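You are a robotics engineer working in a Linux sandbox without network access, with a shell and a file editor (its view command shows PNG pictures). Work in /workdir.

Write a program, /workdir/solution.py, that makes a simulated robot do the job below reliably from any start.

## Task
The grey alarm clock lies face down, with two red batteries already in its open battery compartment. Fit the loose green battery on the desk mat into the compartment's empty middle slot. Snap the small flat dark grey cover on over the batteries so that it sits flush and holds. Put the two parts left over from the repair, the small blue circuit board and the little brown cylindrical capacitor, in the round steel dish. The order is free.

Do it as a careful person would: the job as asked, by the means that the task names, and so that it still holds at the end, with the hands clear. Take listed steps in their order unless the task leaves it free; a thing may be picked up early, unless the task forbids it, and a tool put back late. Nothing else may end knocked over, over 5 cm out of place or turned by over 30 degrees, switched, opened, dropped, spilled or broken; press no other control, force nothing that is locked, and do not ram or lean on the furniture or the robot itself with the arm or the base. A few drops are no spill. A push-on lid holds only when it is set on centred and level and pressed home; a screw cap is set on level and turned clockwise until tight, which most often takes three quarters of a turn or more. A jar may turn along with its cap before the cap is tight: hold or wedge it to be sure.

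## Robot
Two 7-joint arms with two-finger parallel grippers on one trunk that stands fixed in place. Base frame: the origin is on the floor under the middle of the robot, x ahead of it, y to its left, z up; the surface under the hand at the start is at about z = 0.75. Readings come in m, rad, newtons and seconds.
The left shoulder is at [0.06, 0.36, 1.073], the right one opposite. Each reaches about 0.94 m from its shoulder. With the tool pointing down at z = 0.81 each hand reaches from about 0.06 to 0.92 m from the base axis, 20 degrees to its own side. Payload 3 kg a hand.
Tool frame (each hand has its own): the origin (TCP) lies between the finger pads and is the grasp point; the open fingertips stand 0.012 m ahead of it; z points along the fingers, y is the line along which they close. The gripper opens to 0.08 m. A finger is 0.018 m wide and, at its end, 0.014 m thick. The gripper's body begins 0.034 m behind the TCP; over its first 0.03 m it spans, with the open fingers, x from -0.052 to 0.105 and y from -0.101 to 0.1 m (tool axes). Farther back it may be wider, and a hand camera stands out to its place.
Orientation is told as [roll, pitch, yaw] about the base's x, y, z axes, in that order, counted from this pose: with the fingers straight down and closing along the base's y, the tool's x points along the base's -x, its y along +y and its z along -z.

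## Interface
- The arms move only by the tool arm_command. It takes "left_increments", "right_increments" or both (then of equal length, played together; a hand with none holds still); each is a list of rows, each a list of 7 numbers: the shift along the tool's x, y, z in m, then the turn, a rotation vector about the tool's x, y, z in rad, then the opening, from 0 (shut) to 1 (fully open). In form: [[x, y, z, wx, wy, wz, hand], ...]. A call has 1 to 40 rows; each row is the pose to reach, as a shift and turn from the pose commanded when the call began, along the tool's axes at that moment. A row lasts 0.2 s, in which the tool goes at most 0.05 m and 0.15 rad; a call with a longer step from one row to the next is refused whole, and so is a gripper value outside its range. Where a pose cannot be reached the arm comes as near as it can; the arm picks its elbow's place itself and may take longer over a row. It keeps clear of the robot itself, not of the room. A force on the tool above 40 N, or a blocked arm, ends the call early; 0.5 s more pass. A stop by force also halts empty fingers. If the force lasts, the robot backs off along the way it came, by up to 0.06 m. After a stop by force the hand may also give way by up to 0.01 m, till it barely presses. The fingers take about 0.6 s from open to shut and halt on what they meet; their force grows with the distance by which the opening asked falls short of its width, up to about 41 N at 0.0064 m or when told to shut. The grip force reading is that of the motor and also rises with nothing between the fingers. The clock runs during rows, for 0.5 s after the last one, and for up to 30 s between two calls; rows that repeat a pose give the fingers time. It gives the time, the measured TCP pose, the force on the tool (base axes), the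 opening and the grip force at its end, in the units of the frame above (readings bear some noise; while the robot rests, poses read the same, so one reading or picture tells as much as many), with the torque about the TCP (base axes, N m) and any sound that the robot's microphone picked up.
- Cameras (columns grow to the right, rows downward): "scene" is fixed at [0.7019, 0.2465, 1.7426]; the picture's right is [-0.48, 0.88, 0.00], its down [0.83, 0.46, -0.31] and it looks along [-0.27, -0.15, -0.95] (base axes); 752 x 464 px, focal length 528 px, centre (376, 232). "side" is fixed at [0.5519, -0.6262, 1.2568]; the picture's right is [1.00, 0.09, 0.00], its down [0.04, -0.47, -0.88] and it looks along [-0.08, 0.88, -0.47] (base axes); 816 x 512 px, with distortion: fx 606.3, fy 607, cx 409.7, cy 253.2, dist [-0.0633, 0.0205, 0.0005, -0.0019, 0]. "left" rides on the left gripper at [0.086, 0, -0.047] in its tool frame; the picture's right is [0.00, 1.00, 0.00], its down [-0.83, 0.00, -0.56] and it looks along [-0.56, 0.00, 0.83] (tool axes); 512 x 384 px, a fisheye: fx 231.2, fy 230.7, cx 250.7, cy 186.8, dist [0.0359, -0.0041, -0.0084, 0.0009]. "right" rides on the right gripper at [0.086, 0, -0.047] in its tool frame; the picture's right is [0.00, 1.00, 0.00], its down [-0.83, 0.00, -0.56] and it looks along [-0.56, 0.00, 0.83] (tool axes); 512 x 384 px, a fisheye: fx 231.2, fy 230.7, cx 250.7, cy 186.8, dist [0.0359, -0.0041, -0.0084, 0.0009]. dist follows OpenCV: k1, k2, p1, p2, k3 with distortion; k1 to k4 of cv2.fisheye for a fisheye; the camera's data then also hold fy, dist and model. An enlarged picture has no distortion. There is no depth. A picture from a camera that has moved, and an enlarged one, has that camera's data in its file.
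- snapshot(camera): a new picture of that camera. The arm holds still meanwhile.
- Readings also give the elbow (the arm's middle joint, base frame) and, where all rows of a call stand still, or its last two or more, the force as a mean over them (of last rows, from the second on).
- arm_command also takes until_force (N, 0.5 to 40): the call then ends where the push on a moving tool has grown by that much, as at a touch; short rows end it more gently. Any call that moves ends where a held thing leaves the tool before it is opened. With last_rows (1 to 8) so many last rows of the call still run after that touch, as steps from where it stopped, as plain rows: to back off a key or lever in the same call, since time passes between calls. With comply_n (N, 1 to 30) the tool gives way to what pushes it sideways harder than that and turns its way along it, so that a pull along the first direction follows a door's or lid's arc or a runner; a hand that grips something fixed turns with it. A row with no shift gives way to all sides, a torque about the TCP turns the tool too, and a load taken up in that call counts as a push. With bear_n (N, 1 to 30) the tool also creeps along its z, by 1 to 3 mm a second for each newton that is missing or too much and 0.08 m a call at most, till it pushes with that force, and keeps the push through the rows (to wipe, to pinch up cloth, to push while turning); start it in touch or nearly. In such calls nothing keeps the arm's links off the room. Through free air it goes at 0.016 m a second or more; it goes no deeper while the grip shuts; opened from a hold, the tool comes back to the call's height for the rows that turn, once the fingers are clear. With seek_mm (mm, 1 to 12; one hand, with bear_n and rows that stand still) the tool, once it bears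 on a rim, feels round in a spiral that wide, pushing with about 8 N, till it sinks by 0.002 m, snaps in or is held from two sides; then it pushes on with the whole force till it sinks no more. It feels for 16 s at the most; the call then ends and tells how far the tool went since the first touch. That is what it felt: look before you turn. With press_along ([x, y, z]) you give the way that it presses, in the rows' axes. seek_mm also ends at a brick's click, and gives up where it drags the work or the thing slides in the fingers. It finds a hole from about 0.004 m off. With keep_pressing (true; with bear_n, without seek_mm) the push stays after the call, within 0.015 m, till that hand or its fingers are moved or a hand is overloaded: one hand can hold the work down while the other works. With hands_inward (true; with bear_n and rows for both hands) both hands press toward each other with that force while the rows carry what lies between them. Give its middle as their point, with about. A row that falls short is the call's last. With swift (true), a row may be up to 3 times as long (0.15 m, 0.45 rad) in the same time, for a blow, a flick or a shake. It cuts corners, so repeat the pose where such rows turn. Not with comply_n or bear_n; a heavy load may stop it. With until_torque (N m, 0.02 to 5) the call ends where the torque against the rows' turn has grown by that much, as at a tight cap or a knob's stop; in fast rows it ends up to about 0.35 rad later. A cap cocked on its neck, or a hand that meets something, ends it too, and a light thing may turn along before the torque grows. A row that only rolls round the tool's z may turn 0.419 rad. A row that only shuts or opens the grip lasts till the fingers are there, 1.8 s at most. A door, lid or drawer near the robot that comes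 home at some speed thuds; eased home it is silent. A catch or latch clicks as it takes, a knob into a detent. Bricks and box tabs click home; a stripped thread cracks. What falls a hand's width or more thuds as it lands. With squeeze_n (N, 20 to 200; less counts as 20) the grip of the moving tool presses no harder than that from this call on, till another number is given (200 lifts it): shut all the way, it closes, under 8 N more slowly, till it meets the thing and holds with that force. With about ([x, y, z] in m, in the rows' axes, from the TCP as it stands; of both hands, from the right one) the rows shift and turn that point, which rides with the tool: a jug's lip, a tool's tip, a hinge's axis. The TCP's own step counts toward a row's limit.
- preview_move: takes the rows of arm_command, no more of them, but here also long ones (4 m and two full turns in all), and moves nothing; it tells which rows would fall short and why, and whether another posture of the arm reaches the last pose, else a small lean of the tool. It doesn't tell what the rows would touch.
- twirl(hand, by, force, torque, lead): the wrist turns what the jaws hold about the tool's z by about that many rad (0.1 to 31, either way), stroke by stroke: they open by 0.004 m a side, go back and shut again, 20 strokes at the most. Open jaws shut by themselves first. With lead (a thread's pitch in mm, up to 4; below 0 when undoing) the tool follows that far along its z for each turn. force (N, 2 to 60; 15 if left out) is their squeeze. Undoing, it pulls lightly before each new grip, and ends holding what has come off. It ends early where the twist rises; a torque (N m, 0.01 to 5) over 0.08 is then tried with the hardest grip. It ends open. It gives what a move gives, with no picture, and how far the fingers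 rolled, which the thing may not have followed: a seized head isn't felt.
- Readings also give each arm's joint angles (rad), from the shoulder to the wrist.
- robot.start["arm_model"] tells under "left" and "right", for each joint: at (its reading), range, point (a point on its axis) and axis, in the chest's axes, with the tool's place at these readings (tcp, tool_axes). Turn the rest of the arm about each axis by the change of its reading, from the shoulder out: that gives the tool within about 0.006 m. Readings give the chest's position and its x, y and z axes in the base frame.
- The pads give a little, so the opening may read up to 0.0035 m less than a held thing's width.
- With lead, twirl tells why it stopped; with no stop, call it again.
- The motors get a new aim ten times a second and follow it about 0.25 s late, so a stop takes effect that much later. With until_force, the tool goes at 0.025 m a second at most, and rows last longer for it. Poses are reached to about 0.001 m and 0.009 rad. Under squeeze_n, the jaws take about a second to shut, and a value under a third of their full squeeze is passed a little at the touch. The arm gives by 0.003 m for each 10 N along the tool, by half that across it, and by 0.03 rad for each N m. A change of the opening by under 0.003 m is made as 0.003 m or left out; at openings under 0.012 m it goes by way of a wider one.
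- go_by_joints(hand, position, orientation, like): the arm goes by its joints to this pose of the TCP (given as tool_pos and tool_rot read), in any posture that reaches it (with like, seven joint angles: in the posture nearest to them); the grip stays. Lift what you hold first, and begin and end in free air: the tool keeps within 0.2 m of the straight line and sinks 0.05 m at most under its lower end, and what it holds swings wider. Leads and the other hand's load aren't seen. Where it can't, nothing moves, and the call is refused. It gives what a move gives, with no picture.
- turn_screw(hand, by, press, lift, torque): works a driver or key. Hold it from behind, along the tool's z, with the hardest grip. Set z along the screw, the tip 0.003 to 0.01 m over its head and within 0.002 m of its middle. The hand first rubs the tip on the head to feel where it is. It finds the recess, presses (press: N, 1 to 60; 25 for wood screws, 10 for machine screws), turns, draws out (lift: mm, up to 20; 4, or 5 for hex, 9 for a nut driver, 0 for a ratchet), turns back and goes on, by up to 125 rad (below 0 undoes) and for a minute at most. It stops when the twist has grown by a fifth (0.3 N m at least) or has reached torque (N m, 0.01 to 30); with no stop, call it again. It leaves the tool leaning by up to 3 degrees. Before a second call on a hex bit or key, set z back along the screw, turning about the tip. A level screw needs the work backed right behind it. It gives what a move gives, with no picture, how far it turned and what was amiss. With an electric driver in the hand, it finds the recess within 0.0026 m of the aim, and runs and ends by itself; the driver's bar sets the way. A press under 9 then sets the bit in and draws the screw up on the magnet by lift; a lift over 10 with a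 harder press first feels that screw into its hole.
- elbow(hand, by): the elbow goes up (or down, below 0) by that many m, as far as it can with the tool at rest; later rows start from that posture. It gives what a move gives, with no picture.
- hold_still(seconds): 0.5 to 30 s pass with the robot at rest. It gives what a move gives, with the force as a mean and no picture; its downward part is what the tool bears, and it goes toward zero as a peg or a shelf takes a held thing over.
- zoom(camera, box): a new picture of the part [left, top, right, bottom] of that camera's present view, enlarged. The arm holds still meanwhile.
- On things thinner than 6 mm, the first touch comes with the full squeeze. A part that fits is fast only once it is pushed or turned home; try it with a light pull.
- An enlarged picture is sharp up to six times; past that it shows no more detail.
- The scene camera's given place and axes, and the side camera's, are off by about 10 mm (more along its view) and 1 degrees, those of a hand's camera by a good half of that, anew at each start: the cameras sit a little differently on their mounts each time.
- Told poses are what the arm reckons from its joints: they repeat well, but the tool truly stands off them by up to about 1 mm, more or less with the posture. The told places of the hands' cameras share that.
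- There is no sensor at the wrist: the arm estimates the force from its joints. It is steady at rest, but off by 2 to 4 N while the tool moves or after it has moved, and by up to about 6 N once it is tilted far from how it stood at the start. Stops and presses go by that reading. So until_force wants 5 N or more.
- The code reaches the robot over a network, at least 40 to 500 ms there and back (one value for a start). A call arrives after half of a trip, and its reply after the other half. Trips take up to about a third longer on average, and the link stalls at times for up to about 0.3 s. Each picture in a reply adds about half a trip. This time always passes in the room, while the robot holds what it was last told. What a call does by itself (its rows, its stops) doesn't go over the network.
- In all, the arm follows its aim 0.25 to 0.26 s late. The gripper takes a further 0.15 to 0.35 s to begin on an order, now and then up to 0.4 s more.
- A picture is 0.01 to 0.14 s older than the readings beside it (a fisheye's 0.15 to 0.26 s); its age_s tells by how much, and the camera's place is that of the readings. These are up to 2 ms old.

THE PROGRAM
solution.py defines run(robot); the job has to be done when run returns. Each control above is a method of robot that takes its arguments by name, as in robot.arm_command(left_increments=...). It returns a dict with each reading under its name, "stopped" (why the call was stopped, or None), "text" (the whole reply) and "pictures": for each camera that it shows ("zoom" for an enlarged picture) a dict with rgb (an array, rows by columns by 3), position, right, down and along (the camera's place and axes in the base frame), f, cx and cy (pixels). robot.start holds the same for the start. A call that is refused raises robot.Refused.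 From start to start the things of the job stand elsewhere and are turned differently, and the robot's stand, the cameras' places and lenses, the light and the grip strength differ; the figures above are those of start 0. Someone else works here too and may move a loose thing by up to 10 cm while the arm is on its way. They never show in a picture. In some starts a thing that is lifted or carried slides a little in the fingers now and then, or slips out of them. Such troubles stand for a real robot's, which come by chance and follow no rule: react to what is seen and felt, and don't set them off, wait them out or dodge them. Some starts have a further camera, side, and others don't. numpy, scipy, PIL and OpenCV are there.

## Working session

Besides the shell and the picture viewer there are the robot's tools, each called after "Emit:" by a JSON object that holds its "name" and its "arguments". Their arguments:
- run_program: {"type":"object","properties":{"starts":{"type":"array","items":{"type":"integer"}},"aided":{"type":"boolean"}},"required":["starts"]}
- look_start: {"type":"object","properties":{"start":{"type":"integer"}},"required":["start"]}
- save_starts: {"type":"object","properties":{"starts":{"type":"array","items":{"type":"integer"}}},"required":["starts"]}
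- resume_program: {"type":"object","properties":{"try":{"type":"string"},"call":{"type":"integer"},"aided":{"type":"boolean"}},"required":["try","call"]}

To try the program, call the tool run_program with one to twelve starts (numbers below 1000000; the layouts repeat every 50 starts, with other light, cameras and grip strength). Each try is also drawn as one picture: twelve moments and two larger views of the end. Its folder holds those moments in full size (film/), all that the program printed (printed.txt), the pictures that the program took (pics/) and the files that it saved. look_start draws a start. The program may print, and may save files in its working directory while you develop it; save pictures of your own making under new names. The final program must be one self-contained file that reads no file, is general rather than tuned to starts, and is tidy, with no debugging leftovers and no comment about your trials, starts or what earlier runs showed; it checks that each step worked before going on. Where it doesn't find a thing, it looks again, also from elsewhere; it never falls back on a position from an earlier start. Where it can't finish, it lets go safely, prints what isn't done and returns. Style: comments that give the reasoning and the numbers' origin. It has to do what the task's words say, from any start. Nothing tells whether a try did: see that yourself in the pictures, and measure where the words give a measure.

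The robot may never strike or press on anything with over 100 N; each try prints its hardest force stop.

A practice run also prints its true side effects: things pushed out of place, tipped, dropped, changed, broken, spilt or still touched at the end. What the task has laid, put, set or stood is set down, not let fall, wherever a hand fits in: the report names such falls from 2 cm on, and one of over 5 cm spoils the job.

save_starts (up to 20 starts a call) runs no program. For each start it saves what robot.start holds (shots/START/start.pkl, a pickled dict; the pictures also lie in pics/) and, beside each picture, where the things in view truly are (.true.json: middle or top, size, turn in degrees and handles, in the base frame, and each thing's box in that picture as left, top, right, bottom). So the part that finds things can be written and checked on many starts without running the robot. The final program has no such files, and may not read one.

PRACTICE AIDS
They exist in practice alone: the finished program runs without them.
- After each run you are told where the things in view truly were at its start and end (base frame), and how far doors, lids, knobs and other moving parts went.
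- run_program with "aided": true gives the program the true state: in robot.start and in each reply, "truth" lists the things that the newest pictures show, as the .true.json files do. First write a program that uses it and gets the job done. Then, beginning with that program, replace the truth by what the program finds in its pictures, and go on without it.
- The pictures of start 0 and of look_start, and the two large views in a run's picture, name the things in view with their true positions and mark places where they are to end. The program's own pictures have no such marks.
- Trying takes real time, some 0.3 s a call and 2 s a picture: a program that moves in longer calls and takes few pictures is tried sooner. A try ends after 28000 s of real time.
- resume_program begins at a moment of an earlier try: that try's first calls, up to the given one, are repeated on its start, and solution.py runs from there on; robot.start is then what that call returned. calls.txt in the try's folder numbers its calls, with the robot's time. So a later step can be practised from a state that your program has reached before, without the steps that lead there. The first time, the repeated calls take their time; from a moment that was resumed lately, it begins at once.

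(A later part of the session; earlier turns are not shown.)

```bash
cd /workdir; sed -n 1,420p solution.py
```

```text
"""Finish the repair of an alarm clock: leftover parts into the dish, the battery in, the cover on.

The right hand puts the circuit board and the capacitor in the dish; the left one fits the battery and the
cover. Everything is found in pictures from the hands' cameras, whose mounts are first measured on the mat's
print, and heights are confirmed by touch. Each step ends with a check and is begun afresh if that fails.

Lengths are in metres, forces in newtons, and places in the robot's base frame.
"""
from collections import namedtuple
from contextlib import suppress
from itertools import combinations, product

import cv2
import numpy as np
from scipy.optimize import least_squares
from scipy.spatial.transform import Rotation

# ------------------------------------------------------------------------------------------------------------ Geometry

rad = np.radians
UP = np.array([0.0, 0.0, 1.0])

# The robot, from its data sheet and the joints in its arm model.
TIP = 0.012                # the fingertips stand this far ahead of the TCP
WRIST = 0.207              # and the wrist this far behind it
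WRIST_REACH = 0.76         # from the shoulder, a little short of the stretched arm
TURN = rad(150)            # the wrist's range to either side, less a margin
STIFFNESS = 2200           # N/m with which the arm bears down when sent below a surface
SPLAY = 0.00009            # m/N by which the tool then tends away from the shoulder
FULL_OPENING = 0.08
SHOULDER = {"left": np.array([0.06, 0.36, 1.073]), "right": np.array([0.06, -0.36, 1.073])}
PARK = {"left": (0.45, 0.48, 1.05), "right": (0.36, -0.48, 1.08)}    # high, and out of the other arm's way

# Heights: the mat lies 3 mm thick on the desk; nothing on it is taller than 43 mm, the jug beside it 133 mm.
MAT_Z = 0.753
CARRY_Z = MAT_Z + 0.051 + TIP    # low, so that what slips out has not far to fall
TRAVEL_Z = MAT_Z + 0.112         # the gripper's body, 34 mm above the TCP, clears the jug


def heading(angle):
    """Level unit vector at this angle from the base's x."""
    return np.array([np.cos(angle), np.sin(angle), 0.0])


def level_axes(yaw):
    """Rows: along the heading yaw, and a quarter turn anticlockwise from it."""
    return np.array([heading(yaw), heading(yaw + np.pi / 2)])


def wrap(angle, about=0.0, period=2 * np.pi):
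    """The angle that is equal modulo period and lies nearest to about."""
    return about + (angle - about + period / 2) % period - period / 2


def at_height(point, z):
    return np.array([point[0], point[1], z])


def apart(one, other):
    """The level distance between two points."""
    return np.linalg.norm((one - other)[:2])


def tool_axes(yaw, pitch=0.0, roll=0.0):
    """The tool's axes as columns; with all angles zero the fingers point straight down."""
    return Rotation.from_euler("xyz", [roll, pitch, yaw]).as_matrix() @ np.diag([-1.0, 1.0, -1.0])


# ------------------------------------------------------------------------------------------------------------ Pictures

class View:
    """An enlarged (hence undistorted) picture with the pose of its camera."""

    def __init__(self, rgb, position, axes, f, centre):
        self.rgb, self.position, self.axes, self.f, self.centre = rgb, position, axes, f, centre

    @classmethod
    def of(cls, picture):
        axes = np.stack([picture[k] for k in ("right", "down", "along")], axis=1)
        return cls(picture["rgb"], np.array(picture["position"]), Rotation.from_matrix(axes).as_matrix(),
                   picture["f"], np.array([picture["cx"], picture["cy"]]))

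    def corrected(self, error):
        """The same picture, its camera shifted by error[:3] and turned by error[3:] in its own axes."""
        turn = Rotation.from_rotvec(error[3:]).as_matrix()
        return View(self.rgb, self.position + self.axes @ error[:3], self.axes @ turn, self.f, self.centre)

    def project(self, points):
        """The pixels at which these points appear."""
        local = (points - self.position) @ self.axes
        return self.centre + self.f * local[..., :2] / np.maximum(local[..., 2:], 1e-6)

    def on_plane(self, pixels, z):
        """Where the rays of these pixels meet the level plane at height z."""
        flat = (np.asarray(pixels, float) - self.centre) / self.f
        rays = flat @ self.axes[:, :2].T + self.axes[:, 2]
        return self.position + rays * (z - self.position[2]) / rays[..., 2:]


class Plan:
    """A view redrawn to scale as from straight above, true for what lies at the centre's height.

    Columns run along the heading yaw and rows a quarter turn anticlockwise from it, so that angles
    in the plan are angles in the base frame less yaw.
    """

    def __init__(self, view, centre, reach, scale, yaw=0.0):
        self.centre, self.scale, self.yaw = np.array(centre, float), scale, yaw
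        size = 2 * round(reach / scale) + 1
        self.middle = (size - 1) / 2
        grid = np.stack(np.meshgrid(np.arange(size), np.arange(size)), axis=-1)
        source = view.project(self.point(grid)).astype(np.float32)
        self.seen = ((source > 1) & (source < np.array(view.rgb.shape[1::-1]) - 2)).all(axis=-1)
        self.rgb = cv2.remap(view.rgb, source[..., 0], source[..., 1], cv2.INTER_LINEAR)

    def point(self, pixels):
        """The points in the base frame that these pixels of the plan stand for."""
        offset = (np.asarray(pixels, float) - self.middle) * self.scale
        return self.centre + offset @ level_axes(self.yaw)


def colours(rgb):
    """Masks by the ratios of the channels, which shade and exposure leave alone.

    The mat has red/green 0.85 to 1.05 and blue/green 1.0 to 1.25; each limit lies between that and
    the palest look of the thing it is for.
    """
    r, g, b = np.moveaxis(cv2.GaussianBlur(rgb.astype(np.float32), (0, 0), 0.8) + 3, -1, 0)
    return {"green": (g > 1.3 * r) & (g > 1.1 * b),
            "blue": (b > 1.7 * r) & (b > 1.36 * g),
            "pale blue": (b > 1.42 * r) & (b > 1.25 * g),
            "brown": (r > 1.15 * g) & (r > 1.17 * b) & (r < 2.4 * g) & (b < 1.15 * g),
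            "red": (r > 1.5 * g) & (r > 1.5 * b) & (r > 40),
            "deep red": (r > 2.4 * g) & (r > 2 * b),
            "gold": (r > 1.12 * b) & (g > 1.1 * b) & (r < 1.4 * g) & (r > 0.92 * g),
            "grey": (np.abs(np.log(r / g)) < 0.2) & (b > 0.85 * g) & (b < 1.4 * g)}


def white_balance(rgb):
    """Gains that take out a camera's colour cast, from the white lines on the dark mat."""
    ground = cv2.medianBlur(rgb, 15)
    lines = (rgb.mean(axis=2) > 1.8 * ground.mean(axis=2) + 10) & (rgb.max(axis=2) < 245) & (ground.max(axis=2) < 100)
    if lines.sum() < 500:
        return np.ones(3)
    print_white = np.array([0.97, 1.0, 1.06])    # the print is slightly bluish
    return print_white / np.median(rgb[lines] / np.maximum(rgb[lines][:, 1:2], 1), axis=0)


def mat_matches(views, centre):
    """For each two views that share enough of the mat's print: their numbers, and its pixels in both."""
    sift, found = cv2.SIFT_create(1200), []
    for view in views:
        plan = Plan(view, centre, 0.11, 0.0004)
        # Coloured parts are left out: they stand above the mat, and the board is flat enough to pass for it.
        grey = cv2.blur(colours(plan.rgb)["grey"].astype(np.float32), (9, 9)) > 0.5
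        inside = cv2.erode((plan.seen & grey).astype(np.uint8), np.ones((21, 21)))
        keys, marks = sift.detectAndCompute(cv2.cvtColor(plan.rgb, cv2.COLOR_RGB2GRAY), inside)
        found.append((plan.point(np.reshape([k.pt for k in keys], (-1, 2))), marks))
    for (i, (spots, marks)), (j, (other_spots, other_marks)) in combinations(enumerate(found), 2):
        if min(len(spots), len(other_spots)) < 12:
            continue
        near = np.linalg.norm(spots[:, None] - other_spots, axis=2) < 0.04    # well over what the mount can cause
        best = cv2.BFMatcher().knnMatch(marks, other_marks, 2, near.astype(np.uint8))
        good = [m[0] for m in best if len(m) == 2 and m[0].distance < 0.7 * m[1].distance]
        if len(good) < 12:
            continue
        a, b = spots[[m.queryIdx for m in good]], other_spots[[m.trainIdx for m in good]]
        flat = np.flatnonzero(cv2.findHomography(a[:, :2], b[:, :2], cv2.RANSAC, 0.0004)[1])
        if len(flat) >= 12:
            flat = flat[::1 + len(flat) // 60]
            yield i, j, views[i].project(a[flat]), views[j].project(b[flat])


def mount_error(views, centre):
    """How a hand camera truly sits, from views of one patch of the mat; None if they do not agree.

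    The told pose is off by several millimetres, more than the slot allows. The mat's print is flat,
    so with the right correction every feature of it falls on the same spot from every view.
    """
    pairs = list(mat_matches(views, centre))
    if len(pairs) < 2 * len(views) - 3:
        return None
    # Unknowns, each in units of its expected size: the mount (6 mm, 0.6 degrees), the mat's height
    # (2 mm), and for each view what the arm's own reckoning is off by (0.3 mm, 1 mrad).
    unit = np.r_[[0.006] * 3, [0.01] * 3, 0.002, ([3e-4] * 3 + [1e-3] * 3) * len(views)]

    def gaps(unknowns):
        x = np.pad(unknowns, (0, len(unit) - len(unknowns))) * unit
        true = [v.corrected(x[:6]).corrected(e) for v, e in zip(views, x[7:].reshape(-1, 6))]
        return np.concatenate([true[j].project(true[i].on_plane(a, MAT_Z + x[6])) - b for i, j, a, b in pairs]).ravel()

    def misfit(unknowns, damping):
        pixels = gaps(unknowns)    # features are good to half a pixel; damping disarms wrong matches
        return np.r_[pixels / 0.5 / (1 + pixels ** 2) ** damping, unknowns]

    rough = least_squares(misfit, np.zeros(7), args=(0.25,)).x
    fine = least_squares(misfit, np.pad(rough, (0, len(unit) - 7)), args=(0.5,), max_nfev=40).x
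    return (fine * unit)[:6] if np.percentile(np.abs(gaps(fine)), 75) < 0.6 else None


# -------------------------------------------------------------------------------------------------------- Moving an arm

class Setback(Exception):
    """A step did not go as it should; it may be tried again."""


class Hand:
    """One arm: moves given as poses in the base frame, and looks with its camera."""

    def __init__(self, robot, side):
        self.robot, self.side, self.reply = robot, side, robot.start
        self.pose = np.zeros(6)    # as commanded: position, yaw (not wrapped), pitch, roll
        self.pose = self.measured()
        self.opening = self.width
        self.lens = robot.start["pictures"][side]
        camera = View.of(self.lens)
        self.mount = self.axes.T @ (camera.position - self.pos), self.axes.T @ camera.axes
        self.error, self.gains = np.zeros(6), None    # the camera's true mount and its white balance
        self.sounds = ""           # what the microphone has picked up during this hand's moves

    pos = property(lambda self: self.pose[:3].copy())
    yaw = property(lambda self: self.pose[3])
    axes = property(lambda self: tool_axes(*self.pose[3:]))
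    width = property(lambda self: self.reply[self.side + "_width"])
    force = property(lambda self: np.array(self.reply[self.side + "_ft_force"]))
    tip_z = property(lambda self: self.measured()[2] - TIP)

    def measured(self):
        """The pose in the latest readings, in the form of the commanded one."""
        roll, pitch, yaw = self.reply[self.side + "_tool_rot"]
        return np.r_[self.reply[self.side + "_tool_pos"], wrap(yaw, self.yaw), pitch, roll]

    def bearing(self, point):
        """The heading from the shoulder to the point."""
        offset = point - SHOULDER[self.side]
        return np.arctan2(offset[1], offset[0])

    def easy_yaw(self, point):
        """The middle of the wrist's range, which spans 164 degrees to either side of it."""
        return self.bearing(point) + rad(-45 if self.side == "left" else 45)

    def facing(self, point):
        """The middle of the half turn used for looking; turned further, a pitched tool can meet the wrist's limit."""
        return (2 * self.bearing(point) + self.easy_yaw(point)) / 3

    def in_line(self, yaw, point):
        """This yaw or its opposite, whichever is the lesser turn that the wrist allows over the point."""
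        return wrap(yaw, np.clip(self.yaw, *(self.easy_yaw(point) + rad([-60, 60]))), np.pi)

    def order(self, control, **arguments):
        """Call one of the robot's controls; a refusal is a setback like any other."""
        try:
            return getattr(self.robot, control)(**arguments)
        except self.robot.Refused as refusal:
            raise Setback(f"{control} was refused: {refusal}") from None

    def follow(self, goal, opening=None, step=0.04, hold=0, **options):
        """Go from the commanded pose to goal; False if a force or a slip ended the move.

        Seen from above it is the wrist that goes straight, for then all the way lies within the arm's reach.
        """
        def lean(pose):
            return np.r_[WRIST * tool_axes(*pose[3:])[:2, 2], 0, 0, 0, 0]

        if opening is not None:
            self.opening = opening
        way = goal - self.pose    # cut into rows within their limits of 0.05 m and 0.15 rad
        count = int(max(1, np.ceil(np.linalg.norm(way[:3]) / step), np.ceil(np.abs(way[3:]).sum() / 0.14)))
        path = np.linspace(self.pose - lean(self.pose), goal - lean(goal), count + 1)
        poses = [pose + lean(pose) for pose in path[1:]] + [goal] * hold
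        for first in range(0, len(poses), 20):    # 20 rows turn by under half a turn
            part, axes = poses[first:first + 20], self.axes
            rows = [np.r_[axes.T @ (p[:3] - self.pos),
                          Rotation.from_matrix(axes.T @ tool_axes(*p[3:])).as_rotvec(),
                          min(1.0, self.opening / FULL_OPENING)].tolist() for p in part]
            self.reply = self.order("arm_command", **{self.side + "_increments": rows}, **options)
            self.pose = part[-1]
            self.sounds += str(self.reply.get("heard", ""))
            if self.reply["stopped"]:
                self.pose = self.measured()
                return False
        return True

    def move(self, pos, yaw=None, pitch=0.0, roll=0.0, **options):
        """A move through free air. It starts from the measured pose, so errors do not add up."""
        goal = np.r_[pos, self.yaw if yaw is None else yaw, pitch, roll]
        self.pose = self.measured()
        if not self.follow(goal, **options):
            raise Setback(self.reply["stopped"])

    def settle(self, pos, yaw, pitch=0.0, roll=0.0, **options):
        """A move ends up to 1.5 mm off. The joints stick, so nudges take out two thirds of that, not all."""
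        self.move(pos, yaw, pitch, roll, **options)
        for _ in range(6):
            goal, error = self.pose, self.measured() - self.pose
            if np.linalg.norm(error[:2]) < 0.0005 and abs(error[2]) < 0.0008:
                break
            self.pose = goal + error * 2 / 3
            if not self.follow(goal):
                raise Setback(self.reply["stopped"])
        if np.linalg.norm(self.measured()[:3] - pos) > 0.003:
            raise Setback("a place is out of the arm's reach")

    def rise(self, z, **options):
        """Straight up till the TCP is at z, unless it is higher already."""
        pose = self.measured()
        if pose[2] < z - 0.002:
            self.move(at_height(pose, z), *pose[3:], **options)

    def park(self):
        """Clear the desk for the other hand."""
        if apart(self.pos, PARK[self.side]) > 0.01:
            self.rise(TRAVEL_Z)
            self.move(np.array(PARK[self.side]), 0.0)

    def untwist(self):
        """At a joint's limit the arm may roll its upper arm or forearm over, and then lacks reach; undo that."""
        first, now = (np.array(reply[self.side + "_joint angles"]) for reply in (self.robot.start, self.reply))
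        if np.abs(now - first)[[2, 4]].max() > rad(75):
            self.park()
            self.reply = self.order("go_by_joints", hand=self.side, position=list(PARK[self.side]),
                                    orientation=[0, 0, 0], like=first.tolist())
            self.pose = np.r_[PARK[self.side], 0, 0, 0]

    def set_opening(self, opening):
        """Five rows, a second, cover the gripper's delay and its travel."""
        self.follow(self.pose, opening, hold=4)

    def touch(self, z, beyond=0.007):
        """Go down till the tool bears on something, which is expected with the TCP at z.

        Rows of 2 mm keep the push under about 10 N. A stop well above z may be the drift of the force
        reading, so it counts only when it comes again at the same height.
        """
        goal, earlier = np.r_[at_height(self.pos, z - beyond), self.pose[3:]], np.inf
        while not self.follow(goal, step=0.002, until_force=5):
            if self.pos[2] < z + 0.002 or earlier - self.pos[2] < 0.001:
                break
            earlier = self.pos[2]
        return self.measured()[2]

    def picture(self, point, radius):
        """An enlarged picture of all within radius of the point; the fisheye draws angles as distances."""
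        pose = self.measured()
        axes = tool_axes(*pose[3:])
        camera = View(None, pose[:3] + axes @ self.mount[0], axes @ self.mount[1], 0, 0).corrected(self.error)
        local = (point - camera.position) @ camera.axes
        off_axis = np.hypot(*local[:2])
        middle = (np.array([self.lens["cx"], self.lens["cy"]])
                  + self.lens["f"] * np.arctan2(off_axis, local[2]) * local[:2] / max(off_axis, 1e-9))
        size = np.array(self.lens["rgb"].shape[1::-1])
        half = min(self.lens["f"] * np.arctan2(radius, np.linalg.norm(local)), size.min() / 2 - 2)
        middle = np.clip(middle, half + 1, size - half - 1)
        reply = self.order("zoom", camera=self.side, box=np.r_[middle - half, middle + half].tolist())
        view = View.of(reply["pictures"]["zoom"]).corrected(self.error)
        if self.gains is None:
            self.gains = white_balance(view.rgb)
        view.rgb = np.clip(np.rint(view.rgb * self.gains), 0, 255).astype(np.uint8)
        return view

    def look(self, point, distance, radius, yaw, pitch=rad(16)):
        """Bring the camera over the point, as near to this yaw as the arm allows, and take a picture.

        The point lies 18 degrees off the lens's axis, on the side away from the fingers, which leaves
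        them out of the picture; a pitch of 16 degrees then looks straight down on it.
        """
        sight = self.mount[0] + distance * self.mount[1] @ [0, -np.sin(rad(18)), np.cos(rad(18))]

        def strain(turn):
            wrist = point - tool_axes(turn, pitch) @ (sight + WRIST * UP)
            return max(0.0, np.linalg.norm(wrist - SHOULDER[self.side]) - WRIST_REACH), abs(turn - yaw)

        yaw = np.clip(yaw, *(self.facing(point) + rad([-90, 90])))
        yaw = min([yaw, *(self.easy_yaw(point) + np.linspace(-TURN, TURN, 31))], key=strain)
        pos = point - tool_axes(yaw, pitch) @ sight
        self.rise(min(pos[2], TRAVEL_Z))
        self.move(pos, yaw, pitch, hold=1)
        return self.picture(point, radius)

    def calibration_views(self, spot):
        """Six views of a spot: half a turn in all shows the sideways error, tilts and distances the rest."""
        stations = ((-90, 16, 0.15, (0.02, 0)), (-45, -12, 0.17, (0, 0)), (0, 16, 0.15, (-0.02, 0.02)),
                    (0, 30, 0.27, (0, 0)), (45, -12, 0.17, (0, 0)), (90, 16, 0.15, (0, -0.02)))
        return [self.look(spot + [*shift, 0], distance, 0.085, self.facing(spot) + rad(turn), rad(pitch))
                for turn, pitch, distance, shift in stations]


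# ---------------------------------------------------------------------------------------------------- Finding things

# The things, as measured in close-up pictures and by touch.
RIM_Z = MAT_Z + 0.039          # the clock's back, round the compartment
DISH_Z = MAT_Z + 0.042         # the dish's rim
DISH_FLOOR_Z = MAT_Z + 0.014
DISH_RADIUS = 0.074
OPENING_SIZE = (0.052, 0.0348)
COVER_SIZE = (0.057, 0.040)
BOARD_SIZE = (0.0425, 0.032)
CAPACITOR_SIZE = (0.025, 0.012)    # without its wires
BATTERY_SIZE = (0.0445, 0.0105)
SLEEVE = 0.0345                # a battery's coloured part; the gold band and the nub follow it
SLEEVE_OFFSET = 0.0046         # from the middle of that part to the middle of the battery

Thing = namedtuple("Thing", "pos yaw score")
Patch = namedtuple("Patch", "pos yaw length width fill")

# Each find_... yields the matches within reach of a centre, from a plan with scale metres to the pixel.
# Their limits on shape leave about a fifth of play round the true sizes, for glints and stripes.


def disc(size, scale):
    """A round kernel that is this many metres across in a plan."""
    return cv2.getStructuringElement(cv2.MORPH_ELLIPSE, (2 * round(size / scale / 2) + 1,) * 2)


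def patches(plan, mask, gap):
    """Rectangles round a mask's parts that are wholly in view, specks removed and glints up to gap bridged."""
    inside = cv2.erode(plan.seen.astype(np.uint8), np.ones((5, 5)), borderValue=0)
    mask = cv2.morphologyEx((mask & plan.seen).astype(np.uint8), cv2.MORPH_OPEN, disc(0.0011, plan.scale))
    joined = cv2.morphologyEx(mask, cv2.MORPH_CLOSE, disc(gap, plan.scale))
    for contour in cv2.findContours(joined, cv2.RETR_EXTERNAL, cv2.CHAIN_APPROX_SIMPLE)[0]:
```

```bash
cd /workdir; sed -n 700,1298p solution.py
```

```text
    thickness = np.interp(obstacles[:, 2], [0.018, 0.035], [0.015, 0.0265])    # measured in the hand's pictures
    return np.maximum(along - 0.0095, across - grasp.opening / 2 - thickness).min(initial=0.1)


class Desk:
    """What both hands have learnt about the desk."""

    def __init__(self):
        self.seen = {}             # for each kind of thing, where it was last seen or let go
        self.vacated = {}          # and the pose of the hand that first lifted it, where there is now room
        self.open_mat = None       # a patch of mat that is good for measuring a camera's mount
        self.dish_origin = None    # where the dish stood before it had to be slid aside


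class Worker(Hand):
    """A hand that finds things, picks them up and sets them down."""

    def __init__(self, robot, side, desk):
        super().__init__(robot, side)
        self.desk, self.ready = desk, False
        self.overview, self.view = [], None    # the latest wide views, and the latest close one
        self.doubted = np.zeros(3)             # where a glance last failed to find a thing
        self.load = None                       # the kind of thing in the fingers
        self.taken = None                      # the pose at which it was lifted, and the opening that it kept
        self.grip = None                       # from its middle to the TCP, as it lay

    def survey(self, shift=0.0, yaw=0.0):
        """Take wide views of this hand's part of the desk."""
        spots = [np.array([x + shift, y - shift, MAT_Z]) for x, y in STATIONS[self.side]]
        self.overview = [(self.look(spot, 0.38, 0.21, yaw), spot) for spot in spots]

    def sightings(self, kind, views):
        """The three best matches in wide views; close looks decide between them.

        Matches well beyond all that has been found so far are left alone: the monitor stands there.
        """
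        far = max((thing.pos[0] for thing in self.desk.seen.values()), default=np.inf) + 0.09
        found = [thing for view, spot in views for thing in kind.find(view, spot, 0.25, 0.0008)
                 if thing.score > 0.8 * kind.least and thing.pos[0] < far]
        return sorted(found, key=lambda thing: -thing.score)[:3]

    def prepare(self):
        """Survey the desk, then measure the camera's mount over the open mat where the loose parts lie."""
        self.survey()
        spots = [spot for _, spot in self.overview]
        parts = [thing.pos for kind in (BATTERY, BOARD, CAPACITOR)
                 for thing in self.sightings(kind, self.overview)[:1] if thing.score > 0.85]
        if self.desk.open_mat is not None:
            spots.insert(0, self.desk.open_mat)
        elif parts:
            spots.insert(0, at_height(np.mean(parts, axis=0), MAT_Z))
        for spot in spots:
            error = mount_error(self.calibration_views(spot), spot)
            if error is not None:
                self.error, self.ready, self.desk.open_mat = error, True, spot
                self.overview = [(view.corrected(self.error), spot) for view, spot in self.overview]
                return
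        raise Setback("the camera's mount could not be measured")

    def leads(self, kind):
        """Where to look for a thing: where it was and round there, then all over the desk from three sides."""
        if kind in self.desk.seen:
            yield self.desk.seen[kind]
            spot = at_height(self.desk.seen[kind].pos, MAT_Z)
            yield from self.sightings(kind, [(self.look(spot, 0.30, 0.19, self.yaw), spot)])
        else:
            yield from self.sightings(kind, self.overview)
        for shift, yaw in ((0.0, 0.0), (0.07, rad(-80)), (-0.07, rad(80))):
            self.survey(shift, yaw)
            yield from self.sightings(kind, self.overview)

    def spot(self, kind, near, reach):
        """The best match in the latest close view within reach of this point, or None."""
        found = kind.find(self.view, at_height(near, kind.z), reach, 0.0002)
        return max(found, key=lambda thing: thing.score, default=None)

    def close_look(self, kind, lead):
        """The thing near this lead, or None.

        It is seen from straight above, so that its height does not matter, or else, in case glare has
        hidden it, from 15 degrees aside.
        """
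        for pitch in rad([16, 1]):
            for _ in range(3):
                point = at_height(lead.pos, kind.z)
                yaw = wrap(lead.yaw, self.facing(point), np.pi)
                self.view = self.look(point, kind.distance, kind.radius, yaw, pitch)
                thing = self.spot(kind, point, 0.06)
                if thing is None or thing.score < kind.least:
                    break
                if apart(thing.pos, point) < 0.012:
                    return thing
                lead = thing
        return None

    def locate(self, kind):
        """Where a thing is now, by a close look."""
        for lead in self.leads(kind):
            thing = self.close_look(kind, lead)
            if thing:
                self.desk.seen[kind] = thing
                return thing
        raise Setback(f"the {kind.name} is nowhere to be seen")

    def glance(self, kind, thing, radius, play=0.009):
        """A last look from where the hand has arrived, since things may get moved while it is on its way.

        The view is oblique, so a thing's height alone shifts it by 5 mm. Glare may spoil it too, so a
        place that a close look has confirmed since is not doubted again.
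        """
        self.view = self.picture(thing.pos, radius)
        now = self.spot(kind, thing.pos, 0.04)
        if now and apart(now.pos, thing.pos) < play:
            return now
        if apart(self.doubted, thing.pos) < 0.004:
            return thing
        self.doubted = thing.pos
        raise Setback(f"the {kind.name} is no longer where it was")

    def obstacles(self, kind, thing, floor):
        """What stands above the floor round the thing just located: the other loose parts, and all that is tall."""
        spot = at_height(thing.pos, MAT_Z)
        view = self.look(spot, 0.225, 0.10, self.yaw)
        self.move(self.pos + 0.05 * heading(self.yaw + np.pi / 2), self.yaw, self.pose[4], hold=1)
        points = raised_points(view, self.picture(spot, 0.10), spot, floor - MAT_Z + 0.012)    # the noise is 4 mm
        own = (np.abs((points - thing.pos) @ level_axes(thing.yaw).T) < np.array(kind.size[:2]) / 2 + 0.004).all(axis=1)
        points = [points[~own] - floor * UP]
        for other in {CAPACITOR, BOARD, BATTERY} - {kind}:
            for part in other.find(view, spot, 0.10, 0.0004):
                if floor < part.pos[2] < floor + 0.012:    # its outer 2 mm may be brushed aside
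                    points.append(footprint(part, other.size[0] - 0.004, other.size[1] - 0.004) - floor * UP)
        return np.concatenate(points)

    def feel(self, point, yaw):
        """Bring the shut fingertips down on something expected at this point; the height at which they meet it."""
        self.rise(CARRY_Z + 0.015)
        self.move(at_height(point, max(point[2] + 0.03 + TIP, CARRY_Z + 0.015)), yaw, opening=0.0, hold=3)
        self.settle(at_height(point, max(point[2] + 0.012 + TIP, CARRY_Z)), yaw)
        return self.touch(point[2] + TIP) - TIP

    def bear(self, point, push, **options):
        """Bear straight down with the fingertips on what they have met at this point, with about this force."""
        pos = point + (TIP - push / STIFFNESS) * UP - SPLAY * push * heading(self.bearing(point))
        return self.follow(np.r_[pos, self.yaw, 0, 0], step=0.002, hold=1, **options)

    def drag(self, point, yaw, shift):
        """Slide a thing by this shift with the shut fingertips on top of it, at this point."""
        height = self.feel(point, self.in_line(yaw, point))
        if abs(height - point[2]) < 0.009:
            self.bear(at_height(point, height), 7)    # the rubber pads hold better than the mat does
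            self.bear(at_height(point + shift, height), 7, until_force=15)
        self.rise(self.pos[2] + 0.01, step=0.003)
        self.rise(TRAVEL_Z)

    def make_room(self, kind, thing, floor, obstacles):
        """Drag a thing that the fingers do not fit round to the nearest place where they do."""
        holds = [Grasp(thing.pos + [a * kind.size[0], b] @ level_axes(thing.yaw), thing.yaw + turn, 0.0, False)
                 for a, b, turn in product((0, 0.3, -0.3), (0, 0.007, -0.007), (0, np.pi / 2))]
        hold = max(holds, key=lambda hold: min(room(hold, obstacles), 0.003))
        plain = next(grasps(kind, thing, 0.0))
        shifts = [far * heading(rad(angle)) for far in (0.015, 0.03, 0.045) for angle in range(0, 360, 15)]
        shift = max(shifts, key=lambda shift: min(room(plain, obstacles, shift), 0.008)
                    + 3 * min(room(hold, obstacles, shift / 2), room(hold, obstacles, shift), 0.0))
        if room(hold, obstacles) > -0.002:
            self.drag(at_height(hold.pos, floor + kind.size[2]), hold.yaw, shift)
            self.desk.seen[kind] = thing._replace(pos=thing.pos + shift)

    def pick(self, kind, thing, shift=0.0, yaw_near=None):
        """Lift the thing just located; True if it lay on the mat and could be taken plainly.

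        Of the two yaws that give each grasp, the one nearer to yaw_near is used.
        """
        floor = thing.pos[2] - kind.size[2] / 2
        floor = next((level for level in (MAT_Z, RIM_Z) if abs(floor - level) < 0.007), floor)
        obstacles = self.obstacles(kind, thing, floor)
        ways = [way for way in grasps(kind, thing, shift) if room(way, obstacles) > 0]
        ways.sort(key=lambda way: -min(room(way, obstacles), 0.002))
        for attempt in range(4):
            if not ways or attempt == 3:
                self.make_room(kind, thing, floor, obstacles)
                raise Setback(f"the fingers find no room round the {kind.name}")
            grasp = ways.pop(0)
            yaw = wrap(grasp.yaw, self.easy_yaw(grasp.pos) if yaw_near is None else yaw_near, np.pi)
            self.rise(TRAVEL_Z)
            self.move(at_height(grasp.pos, TRAVEL_Z), yaw, opening=grasp.opening, hold=2)
            self.settle(at_height(grasp.pos, max(CARRY_Z, floor + 0.03 + TIP)), yaw)
            if floor == MAT_Z:    # what lies higher is too near the lens to be known
                self.glance(kind, thing, 0.04)
            height = self.touch(floor + TIP, 0.006)
            if height < floor + TIP + 0.004:
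                break
            # Something unseen is in the way: go on with the grasps that are most unlike this one.
            ways.sort(key=lambda way: abs(wrap(way.yaw - grasp.yaw, period=np.pi)) < rad(10))
        # The fingertips grip just clear of what they felt, or, if they felt nothing, at the thing's underside.
        self.move(at_height(grasp.pos, (height if height > floor + TIP - 0.003 else floor + TIP) + 0.0003))
        self.follow(self.pose, 0.0, squeeze_n=kind.squeeze)
        if self.width < kind.size[1] - 0.004:    # the pads give, so the reading may be 3.5 mm short
            self.set_opening(grasp.opening)
            raise Setback(f"the fingers missed the {kind.name}")
        self.load, self.taken, self.sounds = kind, np.r_[self.measured(), self.width], ""
        self.grip = self.taken[:3] - thing.pos
        if floor == MAT_Z and DISH in self.desk.seen:
            self.clear_of_dish(thing)
        self.desk.vacated.setdefault(kind, self.taken)
        # A thing that lay aslant hangs below the fingertips: down to the mat, or 13 mm into the compartment.
        self.rise(self.taken[2] + (0.024 if floor == RIM_Z else CARRY_Z - TIP - MAT_Z), step=0.02)
        return grasp.plain and floor == MAT_Z

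    def clear_of_dish(self, thing):
        """Draw the thing just gripped out from under the dish's flaring wall, which it would lift along."""
        away = at_height(thing.pos - self.desk.seen[DISH].pos, 0.0)
        under = DISH_RADIUS + np.hypot(*self.load.size[:2]) / 2 + 0.003 - np.linalg.norm(away)
        if under > 0:
            self.move(self.pos + 0.002 * UP + under * away / np.linalg.norm(away), step=0.005)
            self.taken = np.r_[at_height(self.measured(), self.taken[2]), self.taken[3:]]

    def holding(self):
        """Once the load has left them, the fingers either shut further or go slack."""
        slack = self.reply[self.side + "_gripper_force"] < 5
        return self.load is not None and self.width > self.taken[6] - 0.004 and not slack

    def carry(self, point, yaw):
        """Take the load level to above the point; it goes up first if it is low."""
        self.rise(CARRY_Z, step=0.02)
        self.settle(at_height(point, max(CARRY_Z, self.pos[2])), yaw, step=0.03)

    def unload(self):
        """Note where the load has left the hand, as the place to look for it."""
        self.desk.seen[self.load], self.load = Thing(self.pos, self.yaw, 1.0), None

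    def release(self, gap=0.006):
        """Open just enough to come clear, and go up."""
        if not self.holding():
            raise Setback(f"the {self.load.name} slipped out")
        self.unload()
        self.set_opening(max(self.width + gap, 0.0125))    # under 12 mm the jaws would open wider on the way
        self.rise(self.pos[2] + 0.025, step=0.008)

    def set_down(self, pose):
        """Set the load down where a hand in this pose has taken something from."""
        self.carry(pose[:3], self.in_line(pose[3], pose[:3]))
        self.touch(pose[2])
        self.release()

    def let_go(self):
        """After a setback: what is still held goes back where it was taken from."""
        try:
            if self.holding():
                self.set_down(self.taken)
        except Setback:
            if self.holding():
                self.touch(MAT_Z + TIP)
                self.release()
        if self.load:
            self.unload()
        self.rise(TRAVEL_Z)
        self.untwist()


# ------------------------------------------------------------------------------------------------------------- The dish

def in_dish(thing, dish):
    return apart(thing.pos, dish.pos) < 0.055    # its floor is 115 mm across


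def free_place(dish, yaw, length, width, occupied):
    """A place on the dish's floor, off the middle, where the fingers round a load of this size meet no other part."""
    extremes = np.array([0.0475 - length / 2, 0.0325 - width / 2])    # load and fingers stay 10 mm off the wall
    places = [at_height(dish.pos, DISH_FLOOR_Z) + extremes * heading(rad(angle))[:2] @ level_axes(yaw)
              for angle in (90, 270, 0, 180, 45, 135, 225, 315)]
    points = occupied - DISH_FLOOR_Z * UP
    return max(places, key=lambda place: min(room(Grasp(place, yaw, width + 0.006, False), points), 0.003))


def dish_yaw(hand, dish):
    """The yaw at which the gripper's long side and its camera point away from the jug beyond the mat's end."""
    return max(rad(-90), hand.easy_yaw(dish.pos) - TURN)
< truncated lines 278-290 >
...t(dish.pos - part.pos, 0.0) / apart(dish.pos, part.pos)
    middle = at_height(dish.pos, (DISH_FLOOR_Z + DISH_Z) / 2 + TIP)
    hand.rise(TRAVEL_Z)
    hand.move(at_height(middle + 0.035 * away, TRAVEL_Z), dish_yaw(hand, dish), opening=0.0, hold=3)
    for out in (0.035, 0.05 + far, 0.04 + far):    # down, push, and back off the wall
        if not hand.follow(np.r_[middle + out * away, hand.yaw, 0, 0], step=0.003, until_force=8):
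            break
    raise Setback("the dish was in the way")


def put_in_dish(hand, kind):
    """Set a part down on the dish's floor, beside the other part if that is there already."""
    dish = hand.locate(DISH)
    other = BOARD if kind is CAPACITOR else CAPACITOR
    there = hand.spot(other, dish.pos, 0.075) or hand.desk.seen.get(other)
    occupied = footprint(there, *other.size[:2]) if there else np.empty((0, 3))
    try:
        part = hand.locate(kind)
    except Setback:    # a part that slipped out near the dish may be hidden by it
        if kind in hand.desk.seen and 0.055 < apart(hand.desk.seen[kind].pos, dish.pos) < 0.16:
            slide_dish(hand, dish, hand.desk.seen[kind])
        raise
    if in_dish(part, dish):
        return
    if apart(part.pos, dish.pos) < DISH_RADIUS + 0.012 and part.pos[2] < DISH_Z - 0.015:
        slide_dish(hand, dish, part)
    hand.pick(kind, part, yaw_near=hand.easy_yaw(part.pos) - rad(60))
    yaw = dish_yaw(hand, dish)
    hand.carry(free_place(dish, yaw, kind.size[0], hand.width, occupied), yaw)
    hand.glance(DISH, dish._replace(pos=at_height(dish.pos, DISH_FLOOR_Z)), 0.1, play=0.015)
    # A part that has slid in the fingers hangs lower and touches sooner; the rim would be 28 mm sooner.
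    early = hand.touch(DISH_FLOOR_Z + TIP) - (DISH_FLOOR_Z + TIP)
    if not -0.004 < early < 0.016:
        raise Setback("the dish's floor is not where it was seen")
    hand.release()
    if not in_dish(hand.locate(kind), hand.locate(DISH)):
        raise Setback(f"the {kind.name} is not in the dish")


# ---------------------------------------------------------------------------------------------------------- The battery

def along(slot, distance, z):
    """A point on the middle slot's axis, this far from its middle toward the spring."""
    return at_height(slot.pos + distance * heading(slot.yaw), z)


def approach_slot(hand, slot, yaw):
    """Carry the load to just short of the compartment, which the camera then sees past it; where it is now."""
    hand.carry(slot.pos + 0.062 * heading(yaw), yaw)
    return hand.glance(COMPARTMENT, slot, 0.042, play=0.004)


def put_battery_aside(hand):
    """Set the battery down where the loose parts have made room, clear of the dish and in the left arm's reach."""
    places = [hand.desk.vacated[kind][:4] for kind in (BOARD, CAPACITOR, BATTERY) if kind in hand.desk.vacated]
    places.insert(0, np.r_[np.mean(places, axis=0)[:3], hand.yaw])

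    def ease(place):
        clearance = apart(place[:3], hand.desk.seen[DISH].pos) - DISH_RADIUS - 0.04 if DISH in hand.desk.seen else 0.0
        return min(clearance, WRIST_REACH - 0.02 - apart(place[:3], SHOULDER["left"]), 0.0)

    hand.set_down(max(places, key=ease))


def fetch_battery(hand):
    """Bring the battery nearer if it has come to lie beyond the reach of the left arm, which is to fit it."""
    hand.survey()
    for lead in hand.sightings(BATTERY, hand.overview):
        battery = apart(lead.pos, SHOULDER["left"]) > WRIST_REACH and hand.close_look(BATTERY, lead)
        if battery:
            hand.pick(BATTERY, battery)
            put_battery_aside(hand)
            return


def raised_end(hand, battery):
    """Which end of a battery in the compartment stands higher, by touch: 1 the plus end, -1 the other, 0 neither."""
    ends = [at_height(battery.pos + way * 0.02 * heading(battery.yaw), RIM_Z + 0.003) for way in (1, -1)]
    plus, minus = (hand.feel(end, hand.in_line(battery.yaw, end)) for end in ends)
    hand.rise(CARRY_Z, step=0.008)
    return int(np.sign(plus - minus)) if abs(plus - minus) > 0.002 else 0


def take_battery_out(hand):
    """Lift a battery that lies wrongly in the compartment by the end that stands above the rim."""
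    end = raised_end(hand, hand.desk.seen[BATTERY])
    battery = hand.locate(BATTERY)
    hand.pick(BATTERY, battery._replace(pos=at_height(battery.pos, RIM_Z + BATTERY_SIZE[1] / 2)), 0.016 * end)
    put_battery_aside(hand)


def take_battery(hand):
    """Lift the battery near its plus end; how far ahead along the tool's x its minus end then is.

    One that can only be taken in another way is first set down where there is room.
    """
    for _ in range(3):
        battery = hand.locate(BATTERY)
        if apart(battery.pos, SHOULDER[hand.side]) > WRIST_REACH + 0.015:
            raise Setback("the battery is out of reach")
        easy = hand.easy_yaw(battery.pos)
        way = 1 if abs(wrap(battery.yaw - easy)) < TURN else -1    # -1: the hand is turned half round
        if apart(battery.pos, hand.desk.seen[COMPARTMENT].pos) < 0.03:
            take_battery_out(hand)
        elif hand.pick(BATTERY, battery, 0.011, wrap(battery.yaw + np.pi * (way < 0), easy)):
            return way * (hand.grip @ heading(battery.yaw) + BATTERY_SIZE[0] / 2)
        else:
            put_battery_aside(hand)
    raise Setback("the battery could not be taken the right way")


def lay_battery(hand):
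    """Lay the battery into the slot, minus end down against the spring, plus end on the contact block."""
    reach = take_battery(hand)
    minus_end = np.array([reach, 0, TIP + 0.0003 - BATTERY_SIZE[1] / 2])
    slot = hand.desk.seen[COMPARTMENT]
    yaw = wrap(slot.yaw + np.pi * (reach > 0), hand.easy_yaw(slot.pos))
    slot = approach_slot(hand, slot, yaw)
    # The fingers are too thick for the well. Tilted, they stay over its rim while the minus end dips 4 mm into
    # it, 6 mm short of the spring. The end then slides on to the spring.
    yaw, pitch = wrap(slot.yaw, yaw, np.pi), -np.sign(reach) * rad(23)
    pos = along(slot, 0.015, RIM_Z - 0.004) - tool_axes(yaw, pitch) @ minus_end
    hand.carry(pos, yaw)
    hand.settle(pos + 0.015 * UP, yaw, pitch)
    hand.follow(np.r_[pos, yaw, pitch, 0], step=0.002, until_force=6)
    short = hand.measured()[2] - pos[2]
    if short > 0.010:
        raise Setback("the battery did not go into the slot")
    pos += (short + 0.0007) * (short > 0.0007) * UP + 0.007 * heading(slot.yaw)    # the spring's tip is at 21 mm
    hand.follow(np.r_[pos, yaw, pitch, 0], step=0.002, until_force=6)
    hand.release(gap=0.004)


def battery_in_slot(hand):
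    """The compartment, and whether the green battery lies along its middle with the plus end at the block."""
    try:
        slot = hand.locate(COMPARTMENT)
    except Setback:
        if COMPARTMENT in hand.desk.seen:    # the green battery may have come to lie on a red one
            return hand.desk.seen[COMPARTMENT], False
        raise
    for battery in find_battery(hand.view, at_height(slot.pos, RIM_Z - 0.01), 0.05, 0.0002):
        hand.desk.seen[BATTERY] = battery
        offset = level_axes(slot.yaw) @ (battery.pos - slot.pos)
        skew = wrap(battery.yaw - slot.yaw - np.pi)
        if -0.009 < offset[0] < 0.004 and abs(offset[1]) < 0.004 and abs(skew) < rad(14):
            return slot, True
    return slot, False


def pinch(hand, slot, push):
    """Squeeze the battery against its spring so that the plus end drops off the block.

    One finger stands on the clock's back, 37 mm from the slot's middle and so beyond the spring, and holds
    the clock. The other closes on the plus end in steps, till it is 18.5 mm from the middle: 3.5 mm inside
    the end of a seated battery. A slight roll keeps it off the rim; taking that out presses the end down.
    """
    yaw = wrap(slot.yaw - np.pi / 2, hand.easy_yaw(slot.pos))

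    def stance(width, roll, z=RIM_Z - push / STIFFNESS):
        return np.r_[along(slot, 0.037, z) - tool_axes(yaw, 0, roll) @ [0, width / 2, TIP], yaw, 0, roll]

    above = stance(0.0695, -0.04, RIM_Z + 0.012)
    hand.move(above[:3] + 0.015 * UP, *above[3:], opening=0.0695)
    hand.settle(above[:3], *above[3:])
    hand.follow(stance(0.0695, -0.04), step=0.003, hold=1)
    for width, roll in ((0.066, -0.04), (0.0625, -0.04), (0.059, -0.04), (0.0555, -0.04), (0.0555, 0), (0.061, 0)):
        hand.follow(stance(width, roll), width, hold=3)
    hand.follow(stance(0.061, 0, RIM_Z + 0.02), step=0.008)


def press_battery(hand, slot):
    """Press on the plus end; True if the fingers get down to the top of a seated battery, 3 mm below the rim."""
    point = along(slot, -0.009, RIM_Z - 0.003)
    height = hand.feel(point, wrap(slot.yaw - np.pi / 2, hand.easy_yaw(slot.pos)))
    if height < RIM_Z + 0.002:
        hand.bear(point, 10)
    seated = hand.tip_z < RIM_Z - 0.0012
    hand.rise(RIM_Z + 0.02 + TIP, step=0.008)
    return seated


def fit_battery(hand):
    """Lay the battery in unless it lies there, then pinch and press it, harder each time, till it is seated."""
    slot, laid = battery_in_slot(hand)
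    if not laid or raised_end(hand, hand.desk.seen[BATTERY]) < 0:    # one that fell in may lie with its minus end up
        lay_battery(hand)
        slot, laid = battery_in_slot(hand)
    for push in (11, 11, 13, 16, 20):
        if not laid:
            raise Setback("the battery does not lie in the slot")
        pinch(hand, slot, push)
        slot, laid = battery_in_slot(hand)
        if laid and press_battery(hand, slot):
            slot, laid = battery_in_slot(hand)
            if laid:
                return
    take_battery_out(hand)
    raise Setback("the battery would not go down")


# ------------------------------------------------------------------------------------------------------------ The cover

def cover_in_place(cover, slot):
    """Whether the cover lies centred, its tab the right way: it overlaps the opening by no more than 2.5 mm."""
    offset = level_axes(slot.yaw) @ (cover.pos - slot.pos)
    return np.linalg.norm(offset) < 0.0016 and abs(wrap(cover.yaw - slot.yaw)) < rad(3)


def lay_cover(hand, cover):
    """Set the cover on the compartment, its tab at the notch by the springs."""
    # With the camera leading the way, the cover stops short over the clock's back, not beyond its far end.
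    hand.pick(COVER, cover, yaw_near=hand.easy_yaw(cover.pos) + rad(60))
    turn = hand.taken[3] - cover.yaw
    grip = level_axes(cover.yaw) @ hand.grip
    grip -= heading(turn + np.pi / 2)[:2] * (heading(turn + np.pi / 2)[:2] @ grip)    # the jaws centre it sideways
    slot = hand.desk.seen[COMPARTMENT]
    yaw = wrap(slot.yaw + turn, hand.easy_yaw(slot.pos))
    approach_slot(hand, slot, yaw)    # only a check: with one end of the opening in shadow, it may be 3 mm off
    hand.carry(slot.pos + grip @ level_axes(slot.yaw), yaw)
    hand.touch(RIM_Z + 0.0015 + TIP)
    hand.release()


def press_cover(hand, slot):
    """Press on the cover's middle, harder by steps, till it snaps; True if it has and lies flush."""
    yaw = wrap(slot.yaw - np.pi / 2, hand.easy_yaw(slot.pos))
    before = hand.feel(along(slot, 0, RIM_Z + 0.003), yaw)
    for push in range(8, 42, 3):    # up to what the arm allows
        if "snap" in hand.sounds or not hand.bear(along(slot, 0, before), push):
            break
    hand.rise(RIM_Z + 0.008 + TIP, step=0.005)
    after = hand.touch(RIM_Z + 0.002 + TIP) - TIP
    hand.rise(CARRY_Z, step=0.008)
    return "snap" in hand.sounds and after < RIM_Z + 0.004    # home, its top is 2 mm above the rim


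def lay_cover_flat(hand):
    """A cover that slips out over the clock's end comes to lean there; if so, put it back on the mat."""
    slot = hand.desk.seen[COMPARTMENT]
    end = along(slot, 0.118, MAT_Z + 0.02)    # the clock ends 96 mm from the slot's middle
    view = hand.look(end, 0.19, 0.07, wrap(slot.yaw + np.pi, hand.easy_yaw(end)), 0.0)
    found = [find_leaning_cover(view, end, slot.yaw, rad(tilt)) for tilt in (0, 12, 24, 36, 48)]
    best = int(np.argmax([cover.score for cover in found]))
    if best > 1 and found[best].score > 0.64:    # with the tilt free, other things score up to 0.6
        hand.pick(COVER, found[best]._replace(pos=found[best].pos - 0.003 * UP))
        hand.set_down(hand.desk.vacated[COVER])


def fit_cover(hand):
    """Lay the cover on, centred, and press it home; if it will not go, a battery may be in its way."""
    again = COVER in hand.desk.vacated
    if again:
        lay_cover_flat(hand)
    cover = hand.locate(COVER)
    if again and apart(cover.pos, hand.desk.seen[COMPARTMENT].pos) > 0.065:    # the batteries are open to view
        if not battery_in_slot(hand)[1]:
            fit_battery(hand)
        cover = hand.locate(COVER)
    if not cover_in_place(cover, hand.desk.seen[COMPARTMENT]):
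        lay_cover(hand, cover)
        if not cover_in_place(hand.locate(COVER), hand.desk.seen[COMPARTMENT]):
            raise Setback("the cover does not lie centred on the compartment")
    if not press_cover(hand, hand.desk.seen[COMPARTMENT]):
        hand.pick(COVER, hand.locate(COVER))
        hand.set_down(hand.desk.vacated[COVER])
        fit_battery(hand)
        raise Setback("the cover did not snap")


# -------------------------------------------------------------------------------------------------------- The whole job

def attempt(name, hand, other, step, tries):
    """Do a step, afresh after each setback; what went wrong last, or None once it is done."""
    for _ in range(tries):
        try:
            other.park()
            if not hand.ready:
                hand.prepare()
            step(hand)
            return None
        except (Setback, ValueError, cv2.error) as setback:    # the latter two: a picture that makes no sense
            trouble = str(setback)
        print(f"Setback with the {name}: {trouble}")
        with suppress(Setback):
            hand.let_go()
    return trouble


def run(robot):
    """The parts go first, which makes room for the battery. Each further round checks them and makes up the rest."""
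    desk = Desk()
    left, right = Worker(robot, "left", desk), Worker(robot, "right", desk)
    undone = {"battery": "not begun", "cover": "not begun"}
    for last in (False, False, True):
        for kind in (BOARD, CAPACITOR):
            undone[kind.name] = attempt(kind.name, right, left, lambda hand: put_in_dish(hand, kind), 4)
        if last or not any(undone.values()):
            break
        if undone["battery"]:
            attempt("battery", right, left, fetch_battery, 3)
            undone["battery"] = attempt("battery", left, right, fit_battery, 6)
        if undone["cover"] and not undone["battery"]:
            undone["cover"] = attempt("cover", left, right, fit_cover, 6)
    for hand in (left, right):
        with suppress(Setback):
            hand.park()
    for name, trouble in undone.items():
        if trouble:
            print(f"Not done: the {name} ({trouble}).")
```

```bash
cd /workdir; ls runs/058_start3152 runs/058_start3152/film; head -60 runs/058_start3152/calls.txt | cut -c1-200
```

```text
runs/058_start3152:
calls.txt
film
film.png
pics
printed.txt
solution.py

runs/058_start3152/film:
00_0s.png
01_19s.png
02_52s.png
03_71s.png
04_98s.png
05_116s.png
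06_154s.png
07_190s.png
08_238s.png
09_280s.png
10_360s.png
11_400s.png
1 1.4 s arm_command
2 2.8 s arm_command
3 2.8 s zoom
4 4.5 s arm_command
5 4.6 s zoom
6 7.0 s arm_command
7 7.1 s zoom
8 7.9 s arm_command
9 10.6 s arm_command
10 10.7 s zoom
11 13.5 s arm_command
12 13.6 s zoom
13 14.4 s arm_command
14 16.8 s arm_command
15 16.8 s zoom
16 18.8 s arm_command
17 18.9 s zoom
18 21.5 s arm_command
19 21.6 s zoom
20 23.6 s arm_command
21 28.2 s arm_command
22 30.0 s arm_command
23 30.0 s zoom
24 32.1 s arm_command
25 32.1 s zoom
26 35.8 s arm_command
27 35.9 s zoom
28 37.1 s arm_command
29 37.1 s zoom
30 38.3 s arm_command
31 38.4 s zoom
32 42.3 s arm_command
33 43.3 s arm_command
34 44.0 s arm_command
35 44.8 s arm_command
36 45.6 s arm_command
37 46.4 s arm_command
38 47.1 s arm_command
39 47.2 s zoom
40 51.9 s arm_command
41 54.1 s arm_command
42 54.9 s arm_command
43 56.3 s arm_command
44 57.4 s arm_command
45 58.6 s arm_command
46 61.2 s arm_command
47 61.2 s zoom
48 65.9 s arm_command
49 67.0 s arm_command
50 69.0 s arm_command
51 70.3 s arm_command
52 71.3 s arm_command
53 75.8 s arm_command
54 77.6 s arm_command
55 77.7 s zoom
56 81.5 s arm_command
57 81.5 s zoom
58 82.5 s arm_command
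59 82.6 s zoom
60 85.6 s arm_command
```

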